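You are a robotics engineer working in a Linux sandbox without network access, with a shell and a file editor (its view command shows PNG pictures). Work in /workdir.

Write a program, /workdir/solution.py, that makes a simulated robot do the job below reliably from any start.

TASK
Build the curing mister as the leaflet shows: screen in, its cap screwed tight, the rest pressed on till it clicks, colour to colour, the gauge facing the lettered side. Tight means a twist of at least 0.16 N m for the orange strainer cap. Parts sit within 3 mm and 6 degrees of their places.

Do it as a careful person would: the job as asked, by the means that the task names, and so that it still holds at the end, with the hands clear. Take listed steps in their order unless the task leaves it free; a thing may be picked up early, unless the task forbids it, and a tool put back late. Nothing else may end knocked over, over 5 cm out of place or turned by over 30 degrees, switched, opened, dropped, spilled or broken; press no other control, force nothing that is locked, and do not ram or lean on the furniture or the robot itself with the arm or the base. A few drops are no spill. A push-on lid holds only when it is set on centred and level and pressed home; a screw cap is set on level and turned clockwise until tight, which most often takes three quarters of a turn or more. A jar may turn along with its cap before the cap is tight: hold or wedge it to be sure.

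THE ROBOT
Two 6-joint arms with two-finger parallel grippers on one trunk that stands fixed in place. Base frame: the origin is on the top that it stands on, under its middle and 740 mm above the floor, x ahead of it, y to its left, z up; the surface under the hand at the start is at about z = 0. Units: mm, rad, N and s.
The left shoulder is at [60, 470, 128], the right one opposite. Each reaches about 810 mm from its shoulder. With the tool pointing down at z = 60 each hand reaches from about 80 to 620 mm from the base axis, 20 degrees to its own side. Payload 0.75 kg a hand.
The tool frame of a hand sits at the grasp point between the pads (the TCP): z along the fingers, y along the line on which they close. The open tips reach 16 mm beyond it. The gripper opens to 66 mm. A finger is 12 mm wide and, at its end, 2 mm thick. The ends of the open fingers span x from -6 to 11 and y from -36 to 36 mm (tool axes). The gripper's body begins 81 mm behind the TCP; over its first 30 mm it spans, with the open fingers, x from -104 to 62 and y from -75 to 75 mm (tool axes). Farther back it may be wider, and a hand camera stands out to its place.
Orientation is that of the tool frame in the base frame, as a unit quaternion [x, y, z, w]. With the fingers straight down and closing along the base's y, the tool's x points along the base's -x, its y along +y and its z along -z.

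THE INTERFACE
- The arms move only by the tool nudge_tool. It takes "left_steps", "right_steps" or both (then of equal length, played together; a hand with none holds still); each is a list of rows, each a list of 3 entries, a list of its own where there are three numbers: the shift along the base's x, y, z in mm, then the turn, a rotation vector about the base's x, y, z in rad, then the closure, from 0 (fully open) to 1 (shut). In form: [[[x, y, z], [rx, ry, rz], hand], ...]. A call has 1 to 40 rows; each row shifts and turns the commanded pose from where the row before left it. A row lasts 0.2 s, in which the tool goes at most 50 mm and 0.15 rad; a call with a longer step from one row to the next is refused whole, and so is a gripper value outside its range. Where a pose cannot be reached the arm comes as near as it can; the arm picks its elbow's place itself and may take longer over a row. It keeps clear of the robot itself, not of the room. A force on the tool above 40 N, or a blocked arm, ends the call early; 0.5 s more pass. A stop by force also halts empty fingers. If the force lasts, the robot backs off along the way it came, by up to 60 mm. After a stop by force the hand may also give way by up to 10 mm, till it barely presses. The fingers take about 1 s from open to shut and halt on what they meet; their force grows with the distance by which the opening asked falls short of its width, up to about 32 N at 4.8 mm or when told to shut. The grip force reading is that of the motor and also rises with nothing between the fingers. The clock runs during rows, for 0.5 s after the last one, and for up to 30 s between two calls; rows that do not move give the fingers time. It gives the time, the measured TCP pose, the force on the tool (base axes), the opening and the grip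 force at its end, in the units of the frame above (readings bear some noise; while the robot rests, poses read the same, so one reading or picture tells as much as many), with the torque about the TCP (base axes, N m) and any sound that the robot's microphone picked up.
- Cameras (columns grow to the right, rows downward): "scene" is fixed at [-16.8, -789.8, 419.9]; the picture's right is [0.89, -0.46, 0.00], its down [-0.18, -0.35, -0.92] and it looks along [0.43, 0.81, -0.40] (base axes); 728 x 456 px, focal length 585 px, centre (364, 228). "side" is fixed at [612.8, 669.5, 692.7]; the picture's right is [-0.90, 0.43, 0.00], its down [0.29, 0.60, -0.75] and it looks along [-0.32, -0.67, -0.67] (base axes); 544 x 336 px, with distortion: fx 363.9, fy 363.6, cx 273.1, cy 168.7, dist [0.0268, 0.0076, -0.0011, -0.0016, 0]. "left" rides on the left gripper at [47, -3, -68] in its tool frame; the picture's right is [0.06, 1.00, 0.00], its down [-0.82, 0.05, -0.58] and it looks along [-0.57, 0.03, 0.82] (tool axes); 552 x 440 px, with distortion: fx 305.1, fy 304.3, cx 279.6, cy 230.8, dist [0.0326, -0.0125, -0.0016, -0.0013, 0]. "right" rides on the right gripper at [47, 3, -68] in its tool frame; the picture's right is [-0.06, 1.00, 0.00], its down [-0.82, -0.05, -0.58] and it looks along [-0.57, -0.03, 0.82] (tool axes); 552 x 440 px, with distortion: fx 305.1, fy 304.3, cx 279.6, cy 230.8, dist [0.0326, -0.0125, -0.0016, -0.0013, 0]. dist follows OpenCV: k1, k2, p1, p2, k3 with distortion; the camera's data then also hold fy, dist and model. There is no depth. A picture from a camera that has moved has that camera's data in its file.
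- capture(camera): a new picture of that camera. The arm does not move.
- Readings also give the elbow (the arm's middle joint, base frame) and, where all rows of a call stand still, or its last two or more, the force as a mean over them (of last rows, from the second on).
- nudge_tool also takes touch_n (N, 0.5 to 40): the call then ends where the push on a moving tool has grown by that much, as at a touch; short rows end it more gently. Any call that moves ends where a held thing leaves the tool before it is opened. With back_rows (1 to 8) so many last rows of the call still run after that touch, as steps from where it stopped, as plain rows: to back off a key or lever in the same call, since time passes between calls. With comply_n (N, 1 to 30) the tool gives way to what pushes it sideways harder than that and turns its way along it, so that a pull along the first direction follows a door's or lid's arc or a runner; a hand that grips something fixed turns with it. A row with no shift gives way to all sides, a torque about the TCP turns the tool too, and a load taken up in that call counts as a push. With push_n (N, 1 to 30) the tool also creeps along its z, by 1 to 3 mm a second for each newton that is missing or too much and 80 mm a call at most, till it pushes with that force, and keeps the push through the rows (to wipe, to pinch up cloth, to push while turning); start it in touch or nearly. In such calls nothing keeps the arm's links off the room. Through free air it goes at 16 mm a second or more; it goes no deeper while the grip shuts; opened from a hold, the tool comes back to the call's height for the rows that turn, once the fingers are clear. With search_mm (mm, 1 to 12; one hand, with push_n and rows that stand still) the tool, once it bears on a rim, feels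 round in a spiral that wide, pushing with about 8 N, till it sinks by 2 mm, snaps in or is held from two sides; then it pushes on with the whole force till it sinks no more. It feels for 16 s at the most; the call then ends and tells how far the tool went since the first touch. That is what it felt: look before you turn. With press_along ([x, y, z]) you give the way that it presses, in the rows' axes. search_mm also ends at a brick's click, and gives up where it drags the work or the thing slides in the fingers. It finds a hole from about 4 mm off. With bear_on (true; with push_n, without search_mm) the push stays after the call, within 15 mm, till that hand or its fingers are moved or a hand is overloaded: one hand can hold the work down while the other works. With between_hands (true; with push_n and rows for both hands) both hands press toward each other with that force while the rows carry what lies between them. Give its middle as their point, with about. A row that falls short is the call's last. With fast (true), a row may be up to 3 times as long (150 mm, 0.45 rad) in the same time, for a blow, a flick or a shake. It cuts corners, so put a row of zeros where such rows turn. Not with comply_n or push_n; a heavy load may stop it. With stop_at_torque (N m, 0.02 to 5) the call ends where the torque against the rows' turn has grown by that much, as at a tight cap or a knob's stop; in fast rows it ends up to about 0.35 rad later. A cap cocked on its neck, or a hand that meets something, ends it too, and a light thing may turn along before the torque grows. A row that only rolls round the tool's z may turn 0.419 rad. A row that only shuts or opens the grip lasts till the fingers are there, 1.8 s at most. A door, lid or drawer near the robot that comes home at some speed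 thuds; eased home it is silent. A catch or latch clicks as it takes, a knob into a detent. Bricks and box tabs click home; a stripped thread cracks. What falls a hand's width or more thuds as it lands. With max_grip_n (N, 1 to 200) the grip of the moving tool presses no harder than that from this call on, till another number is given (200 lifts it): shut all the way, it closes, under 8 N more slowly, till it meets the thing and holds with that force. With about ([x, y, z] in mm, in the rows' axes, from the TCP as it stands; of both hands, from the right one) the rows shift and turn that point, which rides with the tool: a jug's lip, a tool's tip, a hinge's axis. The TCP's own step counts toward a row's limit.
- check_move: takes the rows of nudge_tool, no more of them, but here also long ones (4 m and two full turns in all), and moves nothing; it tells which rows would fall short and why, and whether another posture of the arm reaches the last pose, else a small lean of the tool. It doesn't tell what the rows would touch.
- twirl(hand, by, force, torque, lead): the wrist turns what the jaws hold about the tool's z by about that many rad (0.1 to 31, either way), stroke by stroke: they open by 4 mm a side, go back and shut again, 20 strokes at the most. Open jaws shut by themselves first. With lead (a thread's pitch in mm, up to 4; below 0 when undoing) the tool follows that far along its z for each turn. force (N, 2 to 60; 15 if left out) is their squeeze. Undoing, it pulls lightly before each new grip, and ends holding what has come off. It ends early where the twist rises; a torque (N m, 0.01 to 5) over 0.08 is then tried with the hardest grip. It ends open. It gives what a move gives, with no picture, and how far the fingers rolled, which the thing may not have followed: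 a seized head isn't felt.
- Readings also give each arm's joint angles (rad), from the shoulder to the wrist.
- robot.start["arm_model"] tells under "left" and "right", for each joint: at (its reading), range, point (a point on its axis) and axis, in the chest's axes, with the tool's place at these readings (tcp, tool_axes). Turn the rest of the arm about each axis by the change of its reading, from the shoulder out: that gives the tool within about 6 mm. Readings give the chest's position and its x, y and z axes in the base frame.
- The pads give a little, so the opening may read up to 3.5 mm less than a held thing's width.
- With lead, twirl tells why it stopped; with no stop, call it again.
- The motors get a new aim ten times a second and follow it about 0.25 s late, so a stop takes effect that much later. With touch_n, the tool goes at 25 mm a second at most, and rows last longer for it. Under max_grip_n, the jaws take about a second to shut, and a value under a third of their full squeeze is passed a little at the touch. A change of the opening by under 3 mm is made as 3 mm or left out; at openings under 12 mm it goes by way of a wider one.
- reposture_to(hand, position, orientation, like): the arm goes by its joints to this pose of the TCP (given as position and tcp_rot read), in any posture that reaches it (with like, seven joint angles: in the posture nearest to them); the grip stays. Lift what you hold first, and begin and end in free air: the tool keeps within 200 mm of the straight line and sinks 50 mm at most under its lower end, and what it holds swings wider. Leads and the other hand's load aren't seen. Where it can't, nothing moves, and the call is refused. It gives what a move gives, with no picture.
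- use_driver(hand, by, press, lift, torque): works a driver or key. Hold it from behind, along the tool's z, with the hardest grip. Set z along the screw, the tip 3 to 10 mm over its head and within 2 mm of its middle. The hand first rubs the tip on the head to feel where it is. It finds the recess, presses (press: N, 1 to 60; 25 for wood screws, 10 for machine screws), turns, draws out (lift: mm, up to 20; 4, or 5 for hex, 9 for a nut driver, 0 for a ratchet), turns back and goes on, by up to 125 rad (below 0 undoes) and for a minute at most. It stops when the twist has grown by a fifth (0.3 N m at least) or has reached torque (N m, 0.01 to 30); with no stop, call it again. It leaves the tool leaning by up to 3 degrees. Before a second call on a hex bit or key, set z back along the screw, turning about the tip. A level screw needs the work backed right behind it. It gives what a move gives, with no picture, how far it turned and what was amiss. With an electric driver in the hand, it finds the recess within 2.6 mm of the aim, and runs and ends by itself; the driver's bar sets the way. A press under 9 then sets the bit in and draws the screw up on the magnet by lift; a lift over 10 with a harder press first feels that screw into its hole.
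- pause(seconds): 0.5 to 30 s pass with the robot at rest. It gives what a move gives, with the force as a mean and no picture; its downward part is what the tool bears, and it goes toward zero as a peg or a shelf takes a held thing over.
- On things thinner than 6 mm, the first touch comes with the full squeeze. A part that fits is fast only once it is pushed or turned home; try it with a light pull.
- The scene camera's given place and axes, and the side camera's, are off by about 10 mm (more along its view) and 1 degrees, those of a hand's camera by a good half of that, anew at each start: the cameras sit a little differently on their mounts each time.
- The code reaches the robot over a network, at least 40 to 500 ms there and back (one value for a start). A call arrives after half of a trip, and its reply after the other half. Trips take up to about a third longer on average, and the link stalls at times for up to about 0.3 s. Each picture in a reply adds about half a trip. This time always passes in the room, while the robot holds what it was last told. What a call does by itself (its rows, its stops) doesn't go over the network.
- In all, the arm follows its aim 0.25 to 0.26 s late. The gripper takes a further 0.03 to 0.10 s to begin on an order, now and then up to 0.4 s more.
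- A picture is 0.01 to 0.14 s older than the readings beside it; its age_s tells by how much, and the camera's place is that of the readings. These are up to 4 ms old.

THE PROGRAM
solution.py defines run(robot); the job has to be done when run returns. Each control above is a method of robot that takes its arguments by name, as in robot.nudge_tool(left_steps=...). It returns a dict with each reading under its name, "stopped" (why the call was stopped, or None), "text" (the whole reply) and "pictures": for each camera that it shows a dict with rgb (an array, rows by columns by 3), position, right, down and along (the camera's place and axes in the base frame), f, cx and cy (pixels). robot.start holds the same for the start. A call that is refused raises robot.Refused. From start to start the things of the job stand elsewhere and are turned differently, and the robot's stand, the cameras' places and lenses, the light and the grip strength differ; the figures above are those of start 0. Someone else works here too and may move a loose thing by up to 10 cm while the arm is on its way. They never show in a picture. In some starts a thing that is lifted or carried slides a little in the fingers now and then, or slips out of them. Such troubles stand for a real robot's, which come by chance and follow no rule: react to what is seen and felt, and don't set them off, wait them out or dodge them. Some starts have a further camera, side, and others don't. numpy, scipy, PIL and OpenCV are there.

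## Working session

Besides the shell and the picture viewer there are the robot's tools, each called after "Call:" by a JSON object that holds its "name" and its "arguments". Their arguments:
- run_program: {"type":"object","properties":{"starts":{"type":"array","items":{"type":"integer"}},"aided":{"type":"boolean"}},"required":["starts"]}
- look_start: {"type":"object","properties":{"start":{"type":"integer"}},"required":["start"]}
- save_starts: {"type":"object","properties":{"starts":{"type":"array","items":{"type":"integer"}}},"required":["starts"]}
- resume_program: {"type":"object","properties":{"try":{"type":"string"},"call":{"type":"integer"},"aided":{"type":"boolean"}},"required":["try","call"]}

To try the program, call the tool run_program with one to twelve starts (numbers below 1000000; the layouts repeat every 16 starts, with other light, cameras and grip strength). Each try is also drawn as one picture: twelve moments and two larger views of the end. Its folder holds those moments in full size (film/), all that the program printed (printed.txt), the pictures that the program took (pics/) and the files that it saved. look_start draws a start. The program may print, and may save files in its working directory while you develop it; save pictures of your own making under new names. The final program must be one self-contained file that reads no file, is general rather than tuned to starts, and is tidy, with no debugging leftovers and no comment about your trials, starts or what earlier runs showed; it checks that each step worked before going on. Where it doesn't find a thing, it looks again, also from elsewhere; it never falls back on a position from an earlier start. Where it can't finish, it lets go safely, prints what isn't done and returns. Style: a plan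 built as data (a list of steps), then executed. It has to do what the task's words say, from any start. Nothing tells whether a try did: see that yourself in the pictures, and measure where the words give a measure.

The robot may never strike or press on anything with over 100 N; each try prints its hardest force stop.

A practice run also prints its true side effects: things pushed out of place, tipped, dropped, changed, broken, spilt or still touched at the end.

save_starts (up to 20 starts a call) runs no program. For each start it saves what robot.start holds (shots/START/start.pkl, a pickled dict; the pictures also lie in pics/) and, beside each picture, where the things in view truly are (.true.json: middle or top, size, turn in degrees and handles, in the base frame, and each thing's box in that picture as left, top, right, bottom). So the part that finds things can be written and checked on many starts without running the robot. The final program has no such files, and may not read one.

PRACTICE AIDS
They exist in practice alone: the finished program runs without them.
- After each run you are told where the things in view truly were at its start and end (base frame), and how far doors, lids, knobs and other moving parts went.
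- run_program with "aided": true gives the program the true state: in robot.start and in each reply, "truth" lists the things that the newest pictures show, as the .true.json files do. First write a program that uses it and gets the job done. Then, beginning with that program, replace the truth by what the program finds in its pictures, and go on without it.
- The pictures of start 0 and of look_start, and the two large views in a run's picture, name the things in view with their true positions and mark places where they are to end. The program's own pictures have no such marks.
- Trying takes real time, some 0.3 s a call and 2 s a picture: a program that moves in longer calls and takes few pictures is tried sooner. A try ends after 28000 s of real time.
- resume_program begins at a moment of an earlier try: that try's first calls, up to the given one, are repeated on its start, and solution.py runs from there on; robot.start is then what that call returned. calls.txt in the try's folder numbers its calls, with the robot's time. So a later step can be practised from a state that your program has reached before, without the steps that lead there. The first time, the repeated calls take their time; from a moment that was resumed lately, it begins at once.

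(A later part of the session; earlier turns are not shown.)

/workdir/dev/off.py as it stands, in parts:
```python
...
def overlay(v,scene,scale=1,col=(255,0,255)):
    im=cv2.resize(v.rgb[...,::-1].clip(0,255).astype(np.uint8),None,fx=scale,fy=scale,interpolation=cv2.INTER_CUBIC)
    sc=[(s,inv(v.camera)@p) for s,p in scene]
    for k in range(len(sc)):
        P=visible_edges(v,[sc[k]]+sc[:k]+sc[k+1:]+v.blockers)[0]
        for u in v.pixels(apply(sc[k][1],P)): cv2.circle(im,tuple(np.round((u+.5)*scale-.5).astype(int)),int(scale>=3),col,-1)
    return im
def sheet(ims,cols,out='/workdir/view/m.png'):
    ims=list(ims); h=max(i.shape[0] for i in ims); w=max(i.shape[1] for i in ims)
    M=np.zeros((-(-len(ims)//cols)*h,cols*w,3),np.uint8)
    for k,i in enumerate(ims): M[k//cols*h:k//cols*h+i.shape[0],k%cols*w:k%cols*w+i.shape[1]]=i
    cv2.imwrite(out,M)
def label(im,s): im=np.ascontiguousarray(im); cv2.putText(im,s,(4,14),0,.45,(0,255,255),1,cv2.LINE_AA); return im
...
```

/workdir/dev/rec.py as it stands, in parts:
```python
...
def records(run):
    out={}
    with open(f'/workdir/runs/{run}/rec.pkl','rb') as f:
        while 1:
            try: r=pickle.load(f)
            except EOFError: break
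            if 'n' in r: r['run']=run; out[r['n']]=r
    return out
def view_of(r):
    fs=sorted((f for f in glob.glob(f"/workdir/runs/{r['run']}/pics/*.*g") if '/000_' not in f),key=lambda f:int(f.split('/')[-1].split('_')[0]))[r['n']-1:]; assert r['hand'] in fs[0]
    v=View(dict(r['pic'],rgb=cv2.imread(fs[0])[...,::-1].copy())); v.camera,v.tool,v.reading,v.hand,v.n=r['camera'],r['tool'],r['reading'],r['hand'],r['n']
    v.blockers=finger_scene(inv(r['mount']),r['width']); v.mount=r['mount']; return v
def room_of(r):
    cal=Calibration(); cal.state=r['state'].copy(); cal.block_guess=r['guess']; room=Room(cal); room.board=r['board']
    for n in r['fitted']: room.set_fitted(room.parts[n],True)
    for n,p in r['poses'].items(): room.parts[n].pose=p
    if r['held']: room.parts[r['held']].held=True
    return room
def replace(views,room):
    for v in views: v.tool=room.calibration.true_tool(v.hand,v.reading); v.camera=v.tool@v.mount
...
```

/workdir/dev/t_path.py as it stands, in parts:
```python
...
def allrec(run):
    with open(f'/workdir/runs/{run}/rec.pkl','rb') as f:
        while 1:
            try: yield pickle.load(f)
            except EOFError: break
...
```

```bash
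cd /workdir; F='settle>\|push over\|let_go'; (sed -n 168,186p runs/022_start51/log.txt; echo ...; sed -n 238,268p runs/022_start51/log.txt; echo ...; sed -n 448,585p runs/022_start51/log.txt) | grep -v "$F" | cut -c1-170
```

```text
 406   648   27    judge #63 0.73 moved [ 1.5 -1.4 -0.  -0.5  0.  -0. ] err [-3.9 -0.2 -0.1] tilt 1/0
 411   654   27    find_in_hand> #64 sup 0.90 n 177 change [ 0.9 -0.1 -0.1 -0.1 -0.3  0. ] y -0.2 w 19.4 err [-4.1 -0.7  0.2] tilt 1/0
 411   654   27   lower_onto 
 414   663   27    find_in_hand> #65 sup 0.85 n 177 change [ 0.1 -0.  -0.1  0.   0.1 -0. ] y -0.2 w 19.4 err [-8.5 -1.4  0.4] tilt 1/2
 414   663   27    take_in> #65 False sup 0.28 n 414 moved [-2.3  2.6  2.1  2.8]
 414   663   27    SETBACK in lower_onto the block is not where it was
 414   663   27  recover 
 416   665   27   find_block 
 422   676   28    take_in> #66 True sup 0.91 n 781 moved [ 0.2  0.1 -0.4  0. ]
 425   680   28    take_in> #67 True sup 0.89 n 710 moved [ 0.  -0.2 -0.   0. ]
 425   680   28   put_aside 
 425   680   29    set_down [431.39 -51.02  12.  ]
 437   699   29     judge #68 0.86 moved [-1.2  1.3  1.3  0.4 -0.2 -0. ] err [-7.3  1.7  1.3] tilt 0/0
 437   699   29  press_on yellow riser
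 437   699   29   inspect yellow riser
...
 518   822   33    find_in_hand> #84 sup 0.80 n 145 change [ 0.1  0.6 -0.3 -1.8 -0.4 -1.3] y 0.5 w 19.7 err [-6.5 -3.5  0.1] tilt 91/92
 518   822   33   lower_onto 
 522   834   34    find_in_hand> #85 sup 0.76 n 140 change [ 0.6 -0.1 -0.6  0.1  0.1  0.1] y 0.4 w 19.7 err [-5.5 -1.3  0.6] tilt 1/1
 522   834   34    take_in> #85 True sup 0.89 n 298 moved [0.3 0.  0.1 0. ]
 524   836   34    find_in_hand> #86 sup 0.78 n 117 change [ 0.1 -0.4  0.1  0.3  0.1  0.2] y 0.0 w 19.7 err [-5.9 -1.1  0.5] tilt 1/0
 524   836   34    take_in> #86 True sup 0.91 n 246 moved [ 0.1  0.2 -0.3  0. ]
 527   844   34    wiggle_to> over [1.1 1.  2.3] entry 10.5 F [-1.8, -0.4, 5.0] T [0.06, -0.14, -0.07] w 19.7
 527   844   34   press_home lean 35 q2 1.57
 530   846   34    find_in_hand> #87 sup 0.11 n 149 change [-1.9 -0.3 -2.9  0.6 -3.2  0.5] y -0.3 w 19.7 err [-6.4 -0.4  1.4] tilt 3/4
 530   846   34    SETBACK in press_home it does not sit in the fingers as it should
 530   846   34  recover 
 533   850   34   put_aside 
 533   850   34    set_down [ 324.32 -236.4    22.84]
 544   868   35     judge #88 0.74 moved [ 0.6 -0.   0.3 -0.  -0.  -1.1] err [-4.2 -0.8  0.3] tilt 91/92
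 544   868   35  press_on green riser
 544   868   35   route> right lean 34 r 10 cost 2.0 spot None
 544   868   35   pick green riser
 547   876   35    judge #89 0.84 moved [ 0.7 -1.5 -1.4  0.1 -0.1 -0. ] err [-6.8  0.1 -0.1] tilt 1/0
...
 749  1206   48   sits_right> True err [-5.4 -2.4 -1.1] tilt 0/4 TRUE off [-1. -1.  1.] tilt 4 yaw 162 blk [312.0, 76.0] -169.0
 749  1206   48  press_on> DONE yellow nozzle
 749  1206   48  press_on red nozzle
 749  1206   48   inspect red nozzle
 756  1218   48    locate> #124 red nozzle 0.94 err [-4.5  0.2 -0.3] tilt 90/90
 756  1218   49   route> right lean -44 r 10 cost 5.6 spot None
 756  1218   49   pick red nozzle
 760  1224   49    judge #125 0.97 moved [ 1.6 -0.1  0.8  0.1 -0.7 -0.1] err [-2.9  0.1  0.4] tilt 91/90
 766  1232   49    find_in_hand> #126 sup 0.91 n 128 change [-0.3 -0.1  0.9 -0.   0.  -0. ] y -0.1 w 18.0 err [-3.3 -0.   0.6] tilt 90/90
 766  1232   49   lower_onto 
 769  1241   49    find_in_hand> #127 sup 0.95 n 114 change [ 0.1 -0.  -0.1  0.1  0.2  0.1] y -0.1 w 18.0 err [-5.8 -0.3 -0.6] tilt 0/0
 769  1241   50    take_in> #127 True sup 0.88 n 673 moved [-0.2  0.6 -0.   0. ]
 771  1243   50    find_in_hand> #128 sup 0.94 n 115 change [ 0.  -0.1 -0.   0.1 -0.   0.1] y -0.2 w 18.0 err [-5.5 -0.7 -0.3] tilt 1/0
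 771  1243   50    take_in> #128 True sup 0.90 n 620 moved [ 0.   0.3  0.1 -0. ]
 775  1252   50    wiggle_to> over [ 0.  -1.5  6.9] entry 10.0 F [1.7, 3.0, 7.4] T [-0.09, 0.17, 0.28] w 18.0
 775  1252   50   press_home lean 45 q2 1.66
 778  1254   50    find_in_hand> #129 sup 0.93 n 117 change [ 0.   0.   0.1 -0.1  0.3 -0.1] y -0.1 w 18.0 err [-6.3 -0.7 -0.7] tilt 1/1
 778  1254   50    take_in> #129 True sup 0.90 n 602 moved [ 0.1  0.2  0.3 -0. ]
 778  1254   50   press_home> False
 778  1254   50   SETBACK in press_on it does not go in
 778  1254   50  recover 
 781  1260   50   put_aside 
 781  1260   50    set_down [ 284.47 -210.5    12.  ]
 791  1280   51     judge #130 0.87 moved [-1.4  0.5 -0.9 -0.   0.   0. ] err [-4.7 -1.4 -0.9] tilt 0/0
 791  1280   51  press_on red nozzle
 791  1280   51   route> right lean 24 r 10 cost 2.4 spot None
 791  1280   51   pick red nozzle
 794  1287   51    judge #131 0.98 moved [ 0.6 -0.5  0.1 -0.   0.  -0. ] err [-4.1 -1.9 -0.9] tilt 0/0
 801  1296   51    find_in_hand> #132 sup 0.85 n 100 change [ 2.1 -0.1 -0.7 -0.3  1.2  0.1] y -0.1 w 17.3 err [-3.9 -1.9 -0.4] tilt 1/0
 801  1296   51   lower_onto 
 804  1304   51    find_in_hand> #133 sup 0.85 n 100 change [ 0.1 -0.   0.1 -0.  -0.   0. ] y -0.1 w 17.3 err [-5.8 -0.4 -0.9] tilt 0/1
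 804  1304   51    take_in> #133 True sup 0.95 n 806 moved [-0.3 -0.1  0.1  0. ]
 806  1306   51    find_in_hand> #134 sup 0.81 n 98 change [ 0.  0. -0. -0.  0.  0.] y -0.1 w 17.3 err [-6.3 -1.2 -0.9] tilt 0/1
 806  1306   52    take_in> #134 True sup 0.93 n 739 moved [-0.2  0.   0.   0. ]
 808  1312   52    wiggle_to> over [-0.1  0.8  8.9] entry 10.0 F [-2.0, -2.8, 7.5] T [-0.16, 0.16, 0.11] w 17.3
 809  1318   52    wiggle_to> over [0.6 0.9 8.8] entry 10.0 F [4.4, 7.3, 16.2] T [-0.54, 0.19, 0.2] w 17.3
 811  1320   52    find_in_hand> #135 sup 0.89 n 102 change [ 0.1 -0.  -0.2  0.4  0.3 -0.2] y -0.1 w 17.3 err [-6.  -1.3 -0.5] tilt 1/1
 811  1320   52    take_in> #135 True sup 0.94 n 745 moved [-0.2 -0.   0.2  0. ]
 816  1330   52    wiggle_to> over [-0.9  2.8  8.9] entry 10.0 F [4.0, 4.3, 13.8] T [-0.47, 0.19, 0.19] w 17.3
 817  1335   52    wiggle_to> over [0.8 1.4 9. ] entry 10.0 F [-2.2, -4.1, 9.8] T [-0.06, 0.01, 0.07] w 17.3
 819  1337   52    find_in_hand> #136 sup 0.84 n 101 change [-0.2 -0.   0.1  0.1 -0.4 -0. ] y -0.1 w 17.3 err [-6.  -0.5 -0.9] tilt 0/2
 819  1337   52    take_in> #136 True sup 0.93 n 745 moved [-0.2 -0.   0.   0. ]
 821  1344   52    wiggle_to> over [2.6 1.5 9. ] entry 10.0 F [6.8, 6.7, 16.4] T [-0.58, 0.18, 0.16] w 17.3
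 822  1350   52    wiggle_to> over [2.9 0.8 8.8] entry 10.0 F [-2.6, -2.6, 9.5] T [-0.11, -0.08, 0.04] w 17.3
 824  1351   52    find_in_hand> #137 sup 0.92 n 99 change [-0.  -0.  -0.1  0.1 -0.1 -0. ] y -0.2 w 17.3 err [-5.8 -1.  -0.5] tilt 0/1
 824  1351   52    take_in> #137 True sup 0.93 n 738 moved [-0.1  0.1  0.2  0. ]
 826  1358   52    wiggle_to> over [-2.4  2.   8.7] entry 10.0 F [-1.4, -3.8, 9.3] T [-0.39, 0.17, 0.16] w 17.3
 827  1364   52    wiggle_to> over [-1.5  1.8  4.2] entry 10.0 F [4.3, 6.2, 10.7] T [-0.41, 0.15, 0.16] w 17.3
 827  1364   52   press_home lean 25 q2 1.19
 830  1366   52    find_in_hand> #138 sup 0.91 n 98 change [-1.4 -0.1  0.6  0.4 -6.1 -0.1] y -0.3 w 17.3 err [-6.6 -0.4 -0.4] tilt 6/7
 830  1366   53    take_in> #138 True sup 0.92 n 724 moved [-0.2 -0.1  0.1  0. ]
 830  1366   53    press_on_ledge red nozzle
 834  1370   53     !! stopped None heard thud
 838  1375   53   press_home> True
 843  1381   53     take_in> #139 True sup 0.94 n 991 moved [-0.2 -0.   0.2  0. ]
 843  1381   53    fit_on_seat> #139 None
 847  1387   53     take_in> #140 True sup 0.96 n 932 moved [ 0.2 -0.2  0.2 -0. ]
 847  1387   53    fit_on_seat> #140 None
 850  1395   54     take_in> #141 True sup 0.92 n 807 moved [-0.1  0.4  0.8 -0. ]
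 850  1395   54    fit_on_seat> #141 None
 850  1395   54   sits_right> False err [-51.5  26.1 101. ] tilt 0/90 TRUE off [  45.  -28. -101.] tilt 90 yaw 88 blk [311.0, 75.0] -169.0
 850  1395   54   SETBACK in press_on it is not seen on its seat
 850  1395   54  recover 
 852  1398   54  press_on red nozzle
 852  1398   54   inspect red nozzle
 860  1412   54    locate> #143 
 860  1412   54   search_near red nozzle
 866  1420   55    locate> #145 red nozzle 0.96 err [-6.5 -0.1  1.2] tilt 90/90
 866  1420   55   inspect red nozzle
 872  1434   55    locate> #147 red nozzle 0.83 err [-7.4 -0.5  0.3] tilt 91/90
 872  1434   56   route> NO ROUTE
 872  1434   56   make_room red nozzle
 872  1434   56    SETBACK in make_room no grip leads to the seat
 872  1434   56  recover 
 874  1437   56  press_on red nozzle
 874  1437   56   route> NO ROUTE
 874  1437   56   make_room red nozzle
 874  1437   56    SETBACK in make_room no grip leads to the seat
 874  1437   56  recover 
 876  1439   56  press_on gauge
 876  1439   56   inspect gauge
 882  1451   57    locate> #149 gauge 0.82 err [-4.1 -0.7  0.4] tilt 91/91
 882  1451   58   route> left lean -78 r 20 cost 8.1 spot (array([266., 227.,  24.]), array([-0.7, -0.7, -0. ]))
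 882  1451   58   pick gauge
 886  1462   58    judge #150 0.76 moved [ 0.6 -1.2 -0.5  0.2  0.5 -0.2] err [-3.5 -1.8  0.1] tilt 90/91
 891  1468   58    find_in_hand> #151 sup 0.88 n 162 change [-1.  -0.4  0.3 -1.1 -0.5  0.5] y -0.5 w 38.1 err [-3.5 -1.7 -0.2] tilt 91/90
 891  1468   58   set_down [266.23 227.19  23.9 ]
 894  1475   58    find_in_hand> #152 sup 0.86 n 160 change [ 0.2 -0.1 -0.1  3.   0.4 -0.1] y -0.6 w 38.1 err [-4.5 -0.4  0.5] tilt 92/91
 901  1484   58    judge #153 0.76 moved [ 0.5 -0.4 -1.3 -0.5 -0.1  0.3] err [-4.5 -0.1 -0.3] tilt 92/91
 901  1484   59   route> right lean -44 r 20 cost 3.6 spot None
 901  1484   59   pick gauge
 907  1500   61    judge #154 0.79 moved [-3.2 -1.9  0.1 -0.2  0.6  0.3] err [-7.6 -2.   0.1] tilt 91/91
 914  1509   61    find_in_hand> #155 sup 0.83 n 132 change [-0.1  0.   1.2  0.5 -0.2 -0.4] y 0.3 w 38.8 err [-7.1 -1.9 -0.7] tilt 91/90
 914  1509   61   lower_onto 
 917  1519   62    find_in_hand> #156 sup 0.80 n 123 change [-0.1  0.2  0.1 -0.3 -0.1 -0.2] y 0.5 w 38.8 err [-5.8 -1.7  0.6] tilt 1/1
 917  1519   62    take_in> #156 True sup 0.90 n 527 moved [-0.1 -0.   0.   0. ]
 919  1521   62    find_in_hand> #157 sup 0.83 n 122 change [-0.  -0.1 -0.   0.1 -0.1  0.1] y 0.4 w 38.8 err [-5.4 -0.8 -0. ] tilt 0/1
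 919  1521   62    take_in> #157 True sup 0.93 n 482 moved [-0.  0. -0.  0.]
 923  1530   62    wiggle_to> over [0.5 2.8 2.2] entry 10.5 F [1.1, -0.2, 6.9] T [-0.17, 0.24, 0.33] w 38.8
 923  1530   62   press_home lean 44 q2 1.36
 926  1532   62    find_in_hand> #158 sup 0.80 n 112 change [ 2.6 -0.   1.3 -0.1  4.2  0.1] y 0.4 w 38.8 err [-6.6 -1.   0.2] tilt 4/5
 926  1532   63    take_in> #158 True sup 0.92 n 475 moved [-0.1  0.1  0.1  0. ]
 926  1532   63    press_on_ledge gauge
 935  1544   63     !! stopped None heard snap
 935  1544   63   press_home> True
 940  1550   63     take_in> #159 True sup 0.96 n 794 moved [-0.1 -0.   0.1  0. ]
 940  1550   63    fit_on_seat> #159 [ 0.  -0.2 -0.1 -0.8 -0.3  0.2]
```

```bash
cd /workdir; F='settle>\|push over\|let_go'; (sed -n 20,62p runs/022_start52/log.txt; echo ...; sed -n 645,656p runs/022_start52/log.txt; echo ...55; sed -n 180,214p runs/022_start55/log.txt; echo ...;  sed -n 286,297p runs/022_start55/log.txt; echo ...50; sed -n 548,562p runs/022_start50/log.txt;  echo ...54; sed -n 40,52p runs/022_start54/log.txt; sed -n 505,518p runs/022_start54/log.txt) | grep -v "$F" | cut -c1-150
```

```text
 107   173   26   route> left lean 64 r 11 cost 6.5 spot None
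 107   173   26   pick screen
 112   189   26    judge #27 0.74 moved [ 0.7  2.  -0.3  0.1 -1.9 -1. ] err [ 1.4 -2.1 -2.2] tilt 86/90
 117   197   26    find_in_hand> #28 sup 0.62 n 183 change [ 0.6  0.4 -0.2 -0.3 -2.3  0.5] y 0.2 w 22.0 err [ 1.6 -2.3 -1.2] tilt 84/90
 117   197   26   lower_onto 
 120   204   26    find_in_hand> #29 sup 0.61 n 176 change [ 0.5  0.2  0.3  0.1  3.6 -0.3] y 0.4 w 22.0 err [-3.5 -7.1 -0.7] tilt 4/174
 120   204   26    take_in> #29 False sup 0.00 n 0 moved [0. 0. 0. 0.]
 120   204   26    SETBACK in lower_onto the block is not where it was
 120   204   26  recover 
 122   206   26   find_block 
 128   220   27    take_in> #30 True sup 0.93 n 826 moved [-1.8  4.2  1.1  0.2]
 132   229   27    take_in> #31 True sup 0.98 n 666 moved [-0.6  0.1 -0.2 -0.1]
 132   229   27   put_aside 
 132   229   27    set_down [352.26 395.42  12.  ]
 143   252   28     judge #32 0.61 moved [1.6 1.7 1.5 0.  0.  0. ] err [ 2.8 -4.7  1.5] tilt 0/180
 143   252   28  drop_in screen
 143   252   28   route> left lean 24 r 11 cost 3.9 spot None
 143   252   28   pick screen
 146   256   28    judge #33 0.90 moved [ 0.   0.4 -2.7 -0.5  0.9  0. ] err [ 3.1 -4.1 -1.2] tilt 1/180
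 151   264   28    find_in_hand> #34 sup 0.80 n 148 change [-1.8  0.2 -0.8 -0.3 -0.7  0.1] y 0.2 w 20.5 err [ 3.8 -4.4 -0.8] tilt 1/180
 151   264   28   lower_onto 
 154   271   28    find_in_hand> #35 sup 0.83 n 149 change [-0.  -0.   0.1  0.  -0.2 -0. ] y 0.2 w 20.5 err [-1.9 -5.8 -0.8] tilt 0/178
 154   271   28    take_in> #35 True sup 0.92 n 149 moved [-1.3 -0.5 -0.4  0.1]
 156   273   28    find_in_hand> #36 sup 0.85 n 140 change [-0.5 -0.1  1.8  0.2 -3.3 -0.1] y 0.1 w 20.5 err [-2.  -5.3 -1.7] tilt 3/178
 156   273   28    take_in> #36 True sup 0.91 n 175 moved [0.1 0.1 0.3 0. ]
 160   283   28    wiggle_to> over [ 0.2  0.6 14.3] entry 22.0 F [12.4, -21.1, 13.2] T [0.21, 0.18, -0.07] w 20.9
 162   286   29     find_in_hand> #37 sup 0.86 n 94 change [ -1.2   0.1 -11.6  -0.1  19.3   0. ] y 0.2 w 20.5 err [-1.6 -5.3 -1.2] tilt 19/157
 162   286   29     take_in> #37 True sup 0.94 n 113 moved [ 0.2 -0.1 -0.4  0. ]
 162   286   29    slides_in> False [-0.49  0.31 13.68]
 164   288   29    find_in_hand> #38 sup 0.71 n 140 change [-1.4 -0.1  1.   0.  -3.6 -0. ] y 0.1 w 20.5 err [-1.4 -5.5 -1. ] tilt 3/179
 164   288   29    take_in> #38 True sup 0.92 n 156 moved [ 0.  -0.4 -1.3  0.1]
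 164   288   29    SETBACK in lower_onto it has shifted in the fingers
 164   288   29  recover 
 167   293   29   put_aside 
 167   293   29    set_down [485.46  41.25  12.  ]
...
1089  1896   88    judge #180 0.93 moved [-0.7  0.1 -1.1  0.1 -0.2 -0. ] err [ 2.2 -2.3 -0.5] tilt 0/0
1094  1904   88    find_in_hand> #181 sup 0.97 n 115 change [ 0.2  0.1  0.  -0.3 -0.1 -0.2] y 0.2 w 17.5 err [ 2.5 -3.1  0.1] tilt 1/0
1094  1904   88   lower_onto 
1097  1916   92    find_in_hand> #182 sup 0.72 n 74 change [-1.8  0.3  0.5  0.6 -4.9  0.5] y 0.5 w 17.5 err [-2.3 -4.3 -2.5] tilt 5/0
1097  1916   92    take_in> #182 True sup 0.92 n 173 moved [ 0.2  0.   0.1 -0. ]
1099  1919   92    find_in_hand> #183 sup 0.86 n 56 change [-2.3 -0.1  2.8 -0.4 -5.9 -0.3] y 0.4 w 17.5 err [-2.2 -5.8 -6.4] tilt 6/5
1099  1919   92    take_in> #183 True sup 0.97 n 142 moved [ 0.1 -0.2 -0.4  0.1]
1099  1919   92    SETBACK in lower_onto it has shifted in the fingers
1099  1919   92  recover 
1102  1924   92   put_aside 
...55
 404   695   28    find_in_hand> #66 sup 0.79 n 77 change [-0.6 -0.1 -0.4  0.1 -0.5  0.1] y -0.0 w 19.9 err [8.6 1.5 0.7] tilt 1/1
 404   695   28    take_in> #66 True sup 0.91 n 214 moved [-0.6  0.2  0.4 -0.1]
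 406   697   28    find_in_hand> #67 sup 0.82 n 78 change [ 0.1 -0.2 -0.1  0.1  0.   0.1] y -0.2 w 19.9 err [8.7 1.3 0.9] tilt 1/1
 406   697   28    take_in> #67 True sup 0.94 n 188 moved [-0.  -0.1  0.2 -0. ]
 412   709   28    wiggle_to> over [-0.2  1.3 13.3] entry 10.5 F [-6.3, -10.0, 6.5] T [-0.19, 0.03, 0.05] w 19.9
 413   714   28    wiggle_to> over [ 2.2 -1.7  4.8] entry 10.5 F [0.3, 1.4, 6.6] T [-0.27, 0.02, 0.09] w 19.9
 413   714   28   press_home lean 33 q2 0.91
 416   717   28    find_in_hand> #68 sup 0.14 n 81 change [-1.3  0.4 -3.1  0.1 -2.   0.1] y 0.2 w 19.9 err [9.  1.3 2.2] tilt 3/1
 416   717   28    SETBACK in press_home it does not sit in the fingers as it should
 416   717   28  recover 
 419   722   28   put_aside 
 419   722   28    set_down [  66.94 -175.14   10.84]
 429   745   29     judge #69 0.78 moved [ 0.   2.6  0.1 -0.1  0.1  0.7] err [7.4 2.1 0. ] tilt 91/92
 429   745   29  press_on red riser
 429   745   29   route> right lean -34 r 10 cost 3.3 spot None
 429   745   29   pick red riser
 432   747   29    judge #70 0.70 moved [-0.   0.1 -0.1  0.  -0.1  0.1] err [ 7.4  2.2 -0. ] tilt 91/92
 437   754   29    find_in_hand> #71 sup 0.15 n 52 change [ 0.8  0.2 -0.8  0.5  0.4  0.3] y 0.1 w 19.9 err [8.6 3.3 0.2] tilt 91/92
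 437   754   29    SETBACK in pick it does not sit in the fingers as it should
 437   754   29  recover 
 439   757   29   put_aside 
...
 511   887   34    find_in_hand> #83 sup 0.80 n 90 change [ 1.8 -0.  -0.2  0.1 -1.2 -0.1] y -0.0 w 18.0 err [ 8.5 -0.1 -1.8] tilt 90/90
 511   887   34   lower_onto 
 514   894   34    find_in_hand> #84 sup 0.81 n 91 change [ 0.2 -0.1 -0.2  0.1  1.  -0.1] y -0.1 w 18.0 err [10.3  0.2  0.2] tilt 1/1
 514   894   34    take_in> #84 False sup 0.82 n 11 moved [ 1.4 -0.7  0.2 -0.2]
 514   894   34    SETBACK in lower_onto the block is not where it was
 514   894   34  recover 
 516   896   34   find_block 
 522   907   35    take_in> #85 True sup 0.89 n 1228 moved [-0.1  0.1  0.1 -0. ]
 525   913   35    take_in> #86 True sup 0.92 n 1088 moved [-0.  -0.3  0.3  0.1]
 525   913   35   put_aside 
...50
1030  1795  107    find_in_hand> #186 sup 0.90 n 50 change [ 0.8 -0.2  0.4  0.2  1.4  0.1] y 0.7 w 19.8 err [-0.5 -0.7  1.6] tilt 1/3
1030  1795  107    take_in> #186 True sup 0.77 n 276 moved [-0.  -0.1  0.2 -0. ]
1033  1803  107    wiggle_to> over [-0.1  0.7 13.3] entry 10.5 F [7.4, -0.5, 16.8] T [0.08, 0.42, -0.29] w 19.8
1034  1808  107    wiggle_to> over [-0.9  1.4 12.7] entry 10.5 F [-3.1, 2.8, 12.9] T [-0.31, 0.22, 0.08] w 19.9
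1036  1810  107    find_in_hand> #187 sup 0.84 n 44 change [ 2.  -0.1  0.2 -0.9  5.  -0.7] y 0.6 w 19.9 err [-1.3 -1.6  2.4] tilt 5/1
1036  1810  107    take_in> #187 True sup 0.76 n 255 moved [-0.1 -0.1  0.4 -0. ]
1040  1819  107    wiggle_to> over [-1.9 -0.7 13.4] entry 10.5 F [6.9, -2.7, 14.5] T [0.01, 0.51, -0.25] w 19.9
1041  1824  107    wiggle_to> over [-0.7  0.1 13.2] entry 10.5 F [6.4, -0.9, 16.5] T [-0.16, 0.63, -0.21] w 19.9
1043  1826  107    find_in_hand> #188 sup 0.37 n 57 change [ 2.1  0.3  5.1  0.4 -2.4  0.3] y 0.9 w 19.9 err [-5.1 -6.2 -1.2] tilt 3/0
1043  1826  107    SETBACK in lower_onto it does not sit in the fingers as it should
1043  1826  107  recover 
1046  1831  107   put_aside 
1046  1831  107    set_down [263.33 227.33  24.22]
...54
 114   205   19  drop_in> DONE screen
 114   205   19  screw_on strainer cap
 114   205   19   inspect strainer cap
 121   218   19    locate> #34 strainer cap 0.92 err [-5.4 -0.3 -1.9] tilt 0/0
 121   218   19   route> left lean 12 r 21 cost 0.6 spot None
 121   218   19   pick strainer cap
 125   229   20    judge #35 0.05 moved [-12.9  -7.7   2.3   0.1  -0.    0. ] err [44.7 22.   0.5] tilt 0/0
 125   229   20    SETBACK in pick it is not where it was
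 125   229   20  recover 
 127   232   20  screw_on strainer cap
 127   232   20   inspect strainer cap
 134   243   20    locate> #37 strainer cap 0.49 err [-4.4  0.6 -0.7] tilt 0/0
 134   243   20   route> left lean 24 r 21 cost 0.8 spot None
 859  1642   69   route> left lean -12 r 9 cost 2.2 spot None
 859  1642   69   pick drain cap
 864  1656   70    judge #157 1.00 moved [-0.2  0.1 -0.  -0.1 -0.1  0. ] err [-6.1  1.7 -0.6] tilt 0/0
 869  1664   70    find_in_hand> #158 sup 0.83 n 71 change [-1.9  0.1  4.8  0.8  9.3  0. ] y 0.2 w 17.4 err [-3.7  0.6 -5.3] tilt 10/0
 869  1664   70   lower_onto 
 872  1669   70    find_in_hand> #159 sup 0.93 n 82 change [  1.7  -0.2  -5.1  -0.3 -10.6  -0.1] y -0.0 w 17.4 err [-6.2  0.5 -0.5] tilt 10/9
 872  1669   70    take_in> #159 True sup 0.91 n 268 moved [-0.2  0.   0.3 -0. ]
 874  1672   70    find_in_hand> #160 sup 0.84 n 58 change [-4.4 -0.2  3.5 -0.6 -5.2 -0.1] y -0.2 w 17.4 err [-7.1 -1.9 -5. ] tilt 5/1
 874  1672   70    take_in> #160 True sup 0.75 n 161 moved [ 0.   0.3  3.5 -0.1]
 874  1672   70    SETBACK in lower_onto it has shifted in the fingers
 874  1672   70  recover 
 877  1678   70   put_aside 
```

```bash
cd /workdir/dev; cat > t_show.py <<'EOF'
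from t_path import *
# usage: t_show.py run:n,n run:n ... ; overlays held part with the grasp recorded at the NEXT record (after the fit)
ims=[]
for a in sys.argv[1:]:
    run,ns=a.split(':'); run=glob.glob('/workdir/runs/'+run.replace('_','_start'))[0].split('/')[-1]; R=records(run)
    for n in map(int,ns.split(',')):
        r=R[n]; v=view_of(r); room=room_of(r); sc=[]
        if r['held']: sc=[(room.parts[r['held']].shape,r['tool']@r['grasp'])]
        im=overlay(v,sc,1) if sc else v.rgb[...,::-1].clip(0,255).astype(np.uint8)
        ims.append(label(cv2.resize(im,None,fx=.62,fy=.62,interpolation=cv2.INTER_AREA),'%s #%d'%(run[-2:],n)))
sheet(ims,4)
EOF
python3 t_show.py 022_51:86,87,65 022_55:67,68,71,84 022_50:186,188 022_54:158,159,160 022_52:182,183,29 022_51:138
```

```text
(no output)
```

View /workdir/view/m.png

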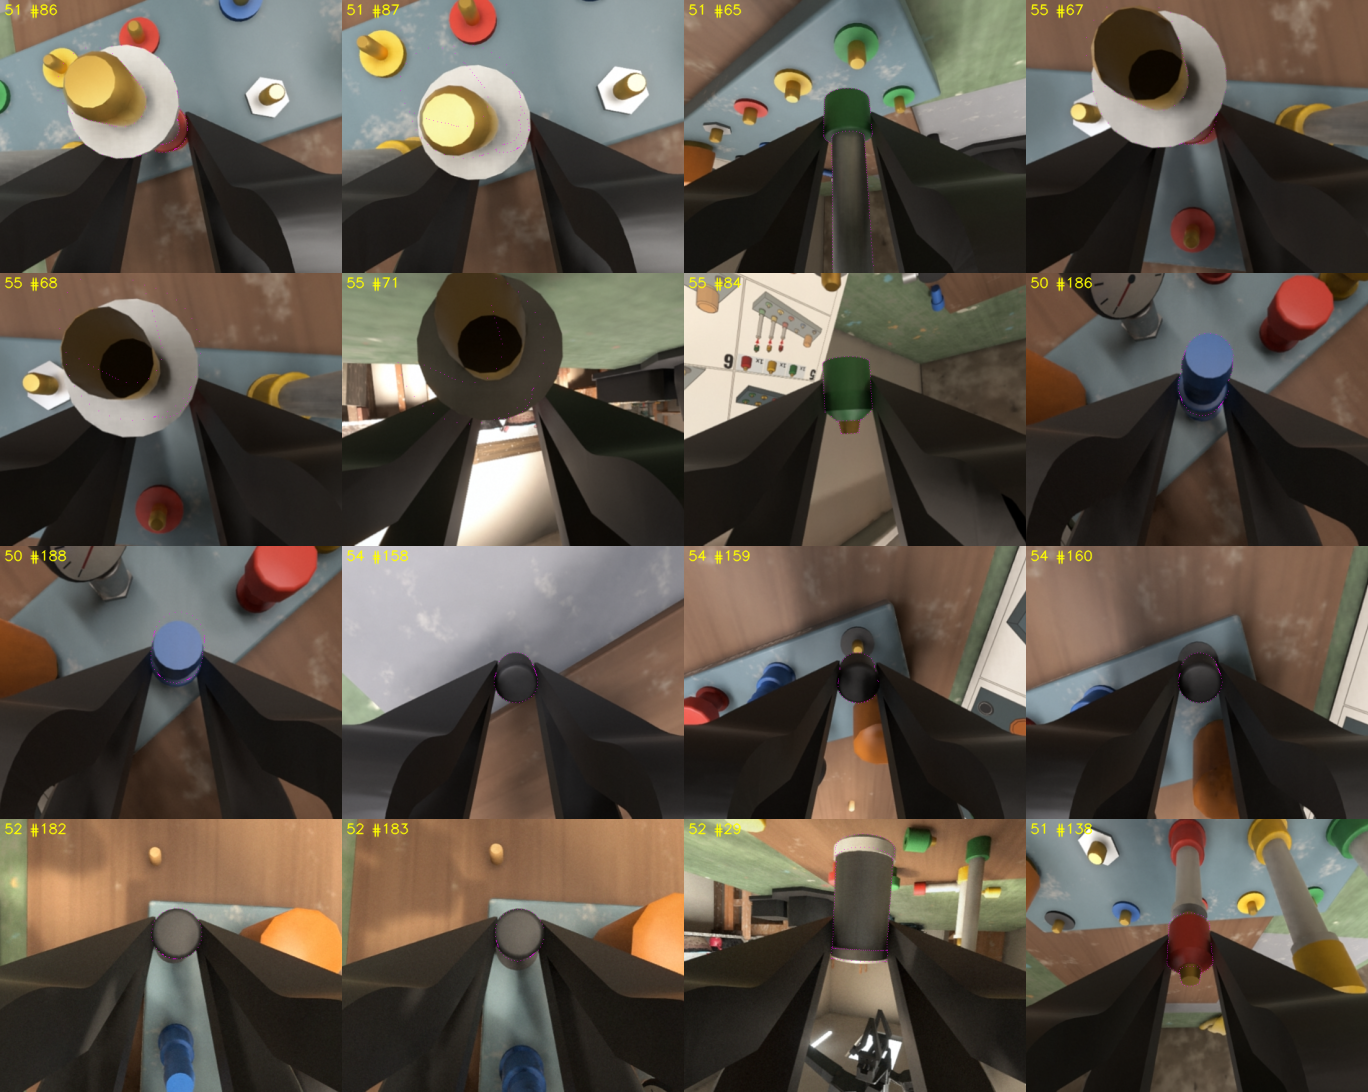

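```bash
cd /workdir; ls; wc -l src/*; cat build.py; cat tools/ed.py
```

```text
build.py
dev
pics
runs
shots
solution.py
src
start0
tools
view
   137 src/10_geometry.py
   182 src/20_shapes.py
   120 src/25_parts.py
    34 src/30_colours.py
   228 src/35_vision.py
   155 src/38_room.py
   234 src/40_search.py
    72 src/45_calibration.py
   191 src/50_arm.py
   270 src/60_planning.py
   182 src/70_watching.py
   386 src/80_building.py
    56 src/90_plan.py
  2247 total
import sys,glob
code='\n\n'.join(open(f).read() for f in sorted(glob.glob('/workdir/src/*.py')))
open('/workdir/dev/lib.py','w').write(code)
if len(sys.argv)>1:
    extra=''.join('\n\n'+open(f).read() for f in sys.argv[1:] if f!='final')
    open('/workdir/solution.py','w').write(code+extra)
def sub(path,old,new):
    p='/workdir/src/'+path if not path.startswith(('/','dev')) else path
    import glob
    p=glob.glob(p+'*')[0]; s=open(p).read(); assert s.count(old)==1,(p,s.count(old),old[:70]); open(p,'w').write(s.replace(old,new))
def swap(path,start,end,new):
    import glob
    p=glob.glob('/workdir/src/'+path+'*')[0]; s=open(p).read(); assert s.count(start)==1,(p,s.count(start),start); a=s.index(start); b=s.index(end,a+1) if end else len(s); open(p,'w').write(s[:a]+new+s[b:])
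```

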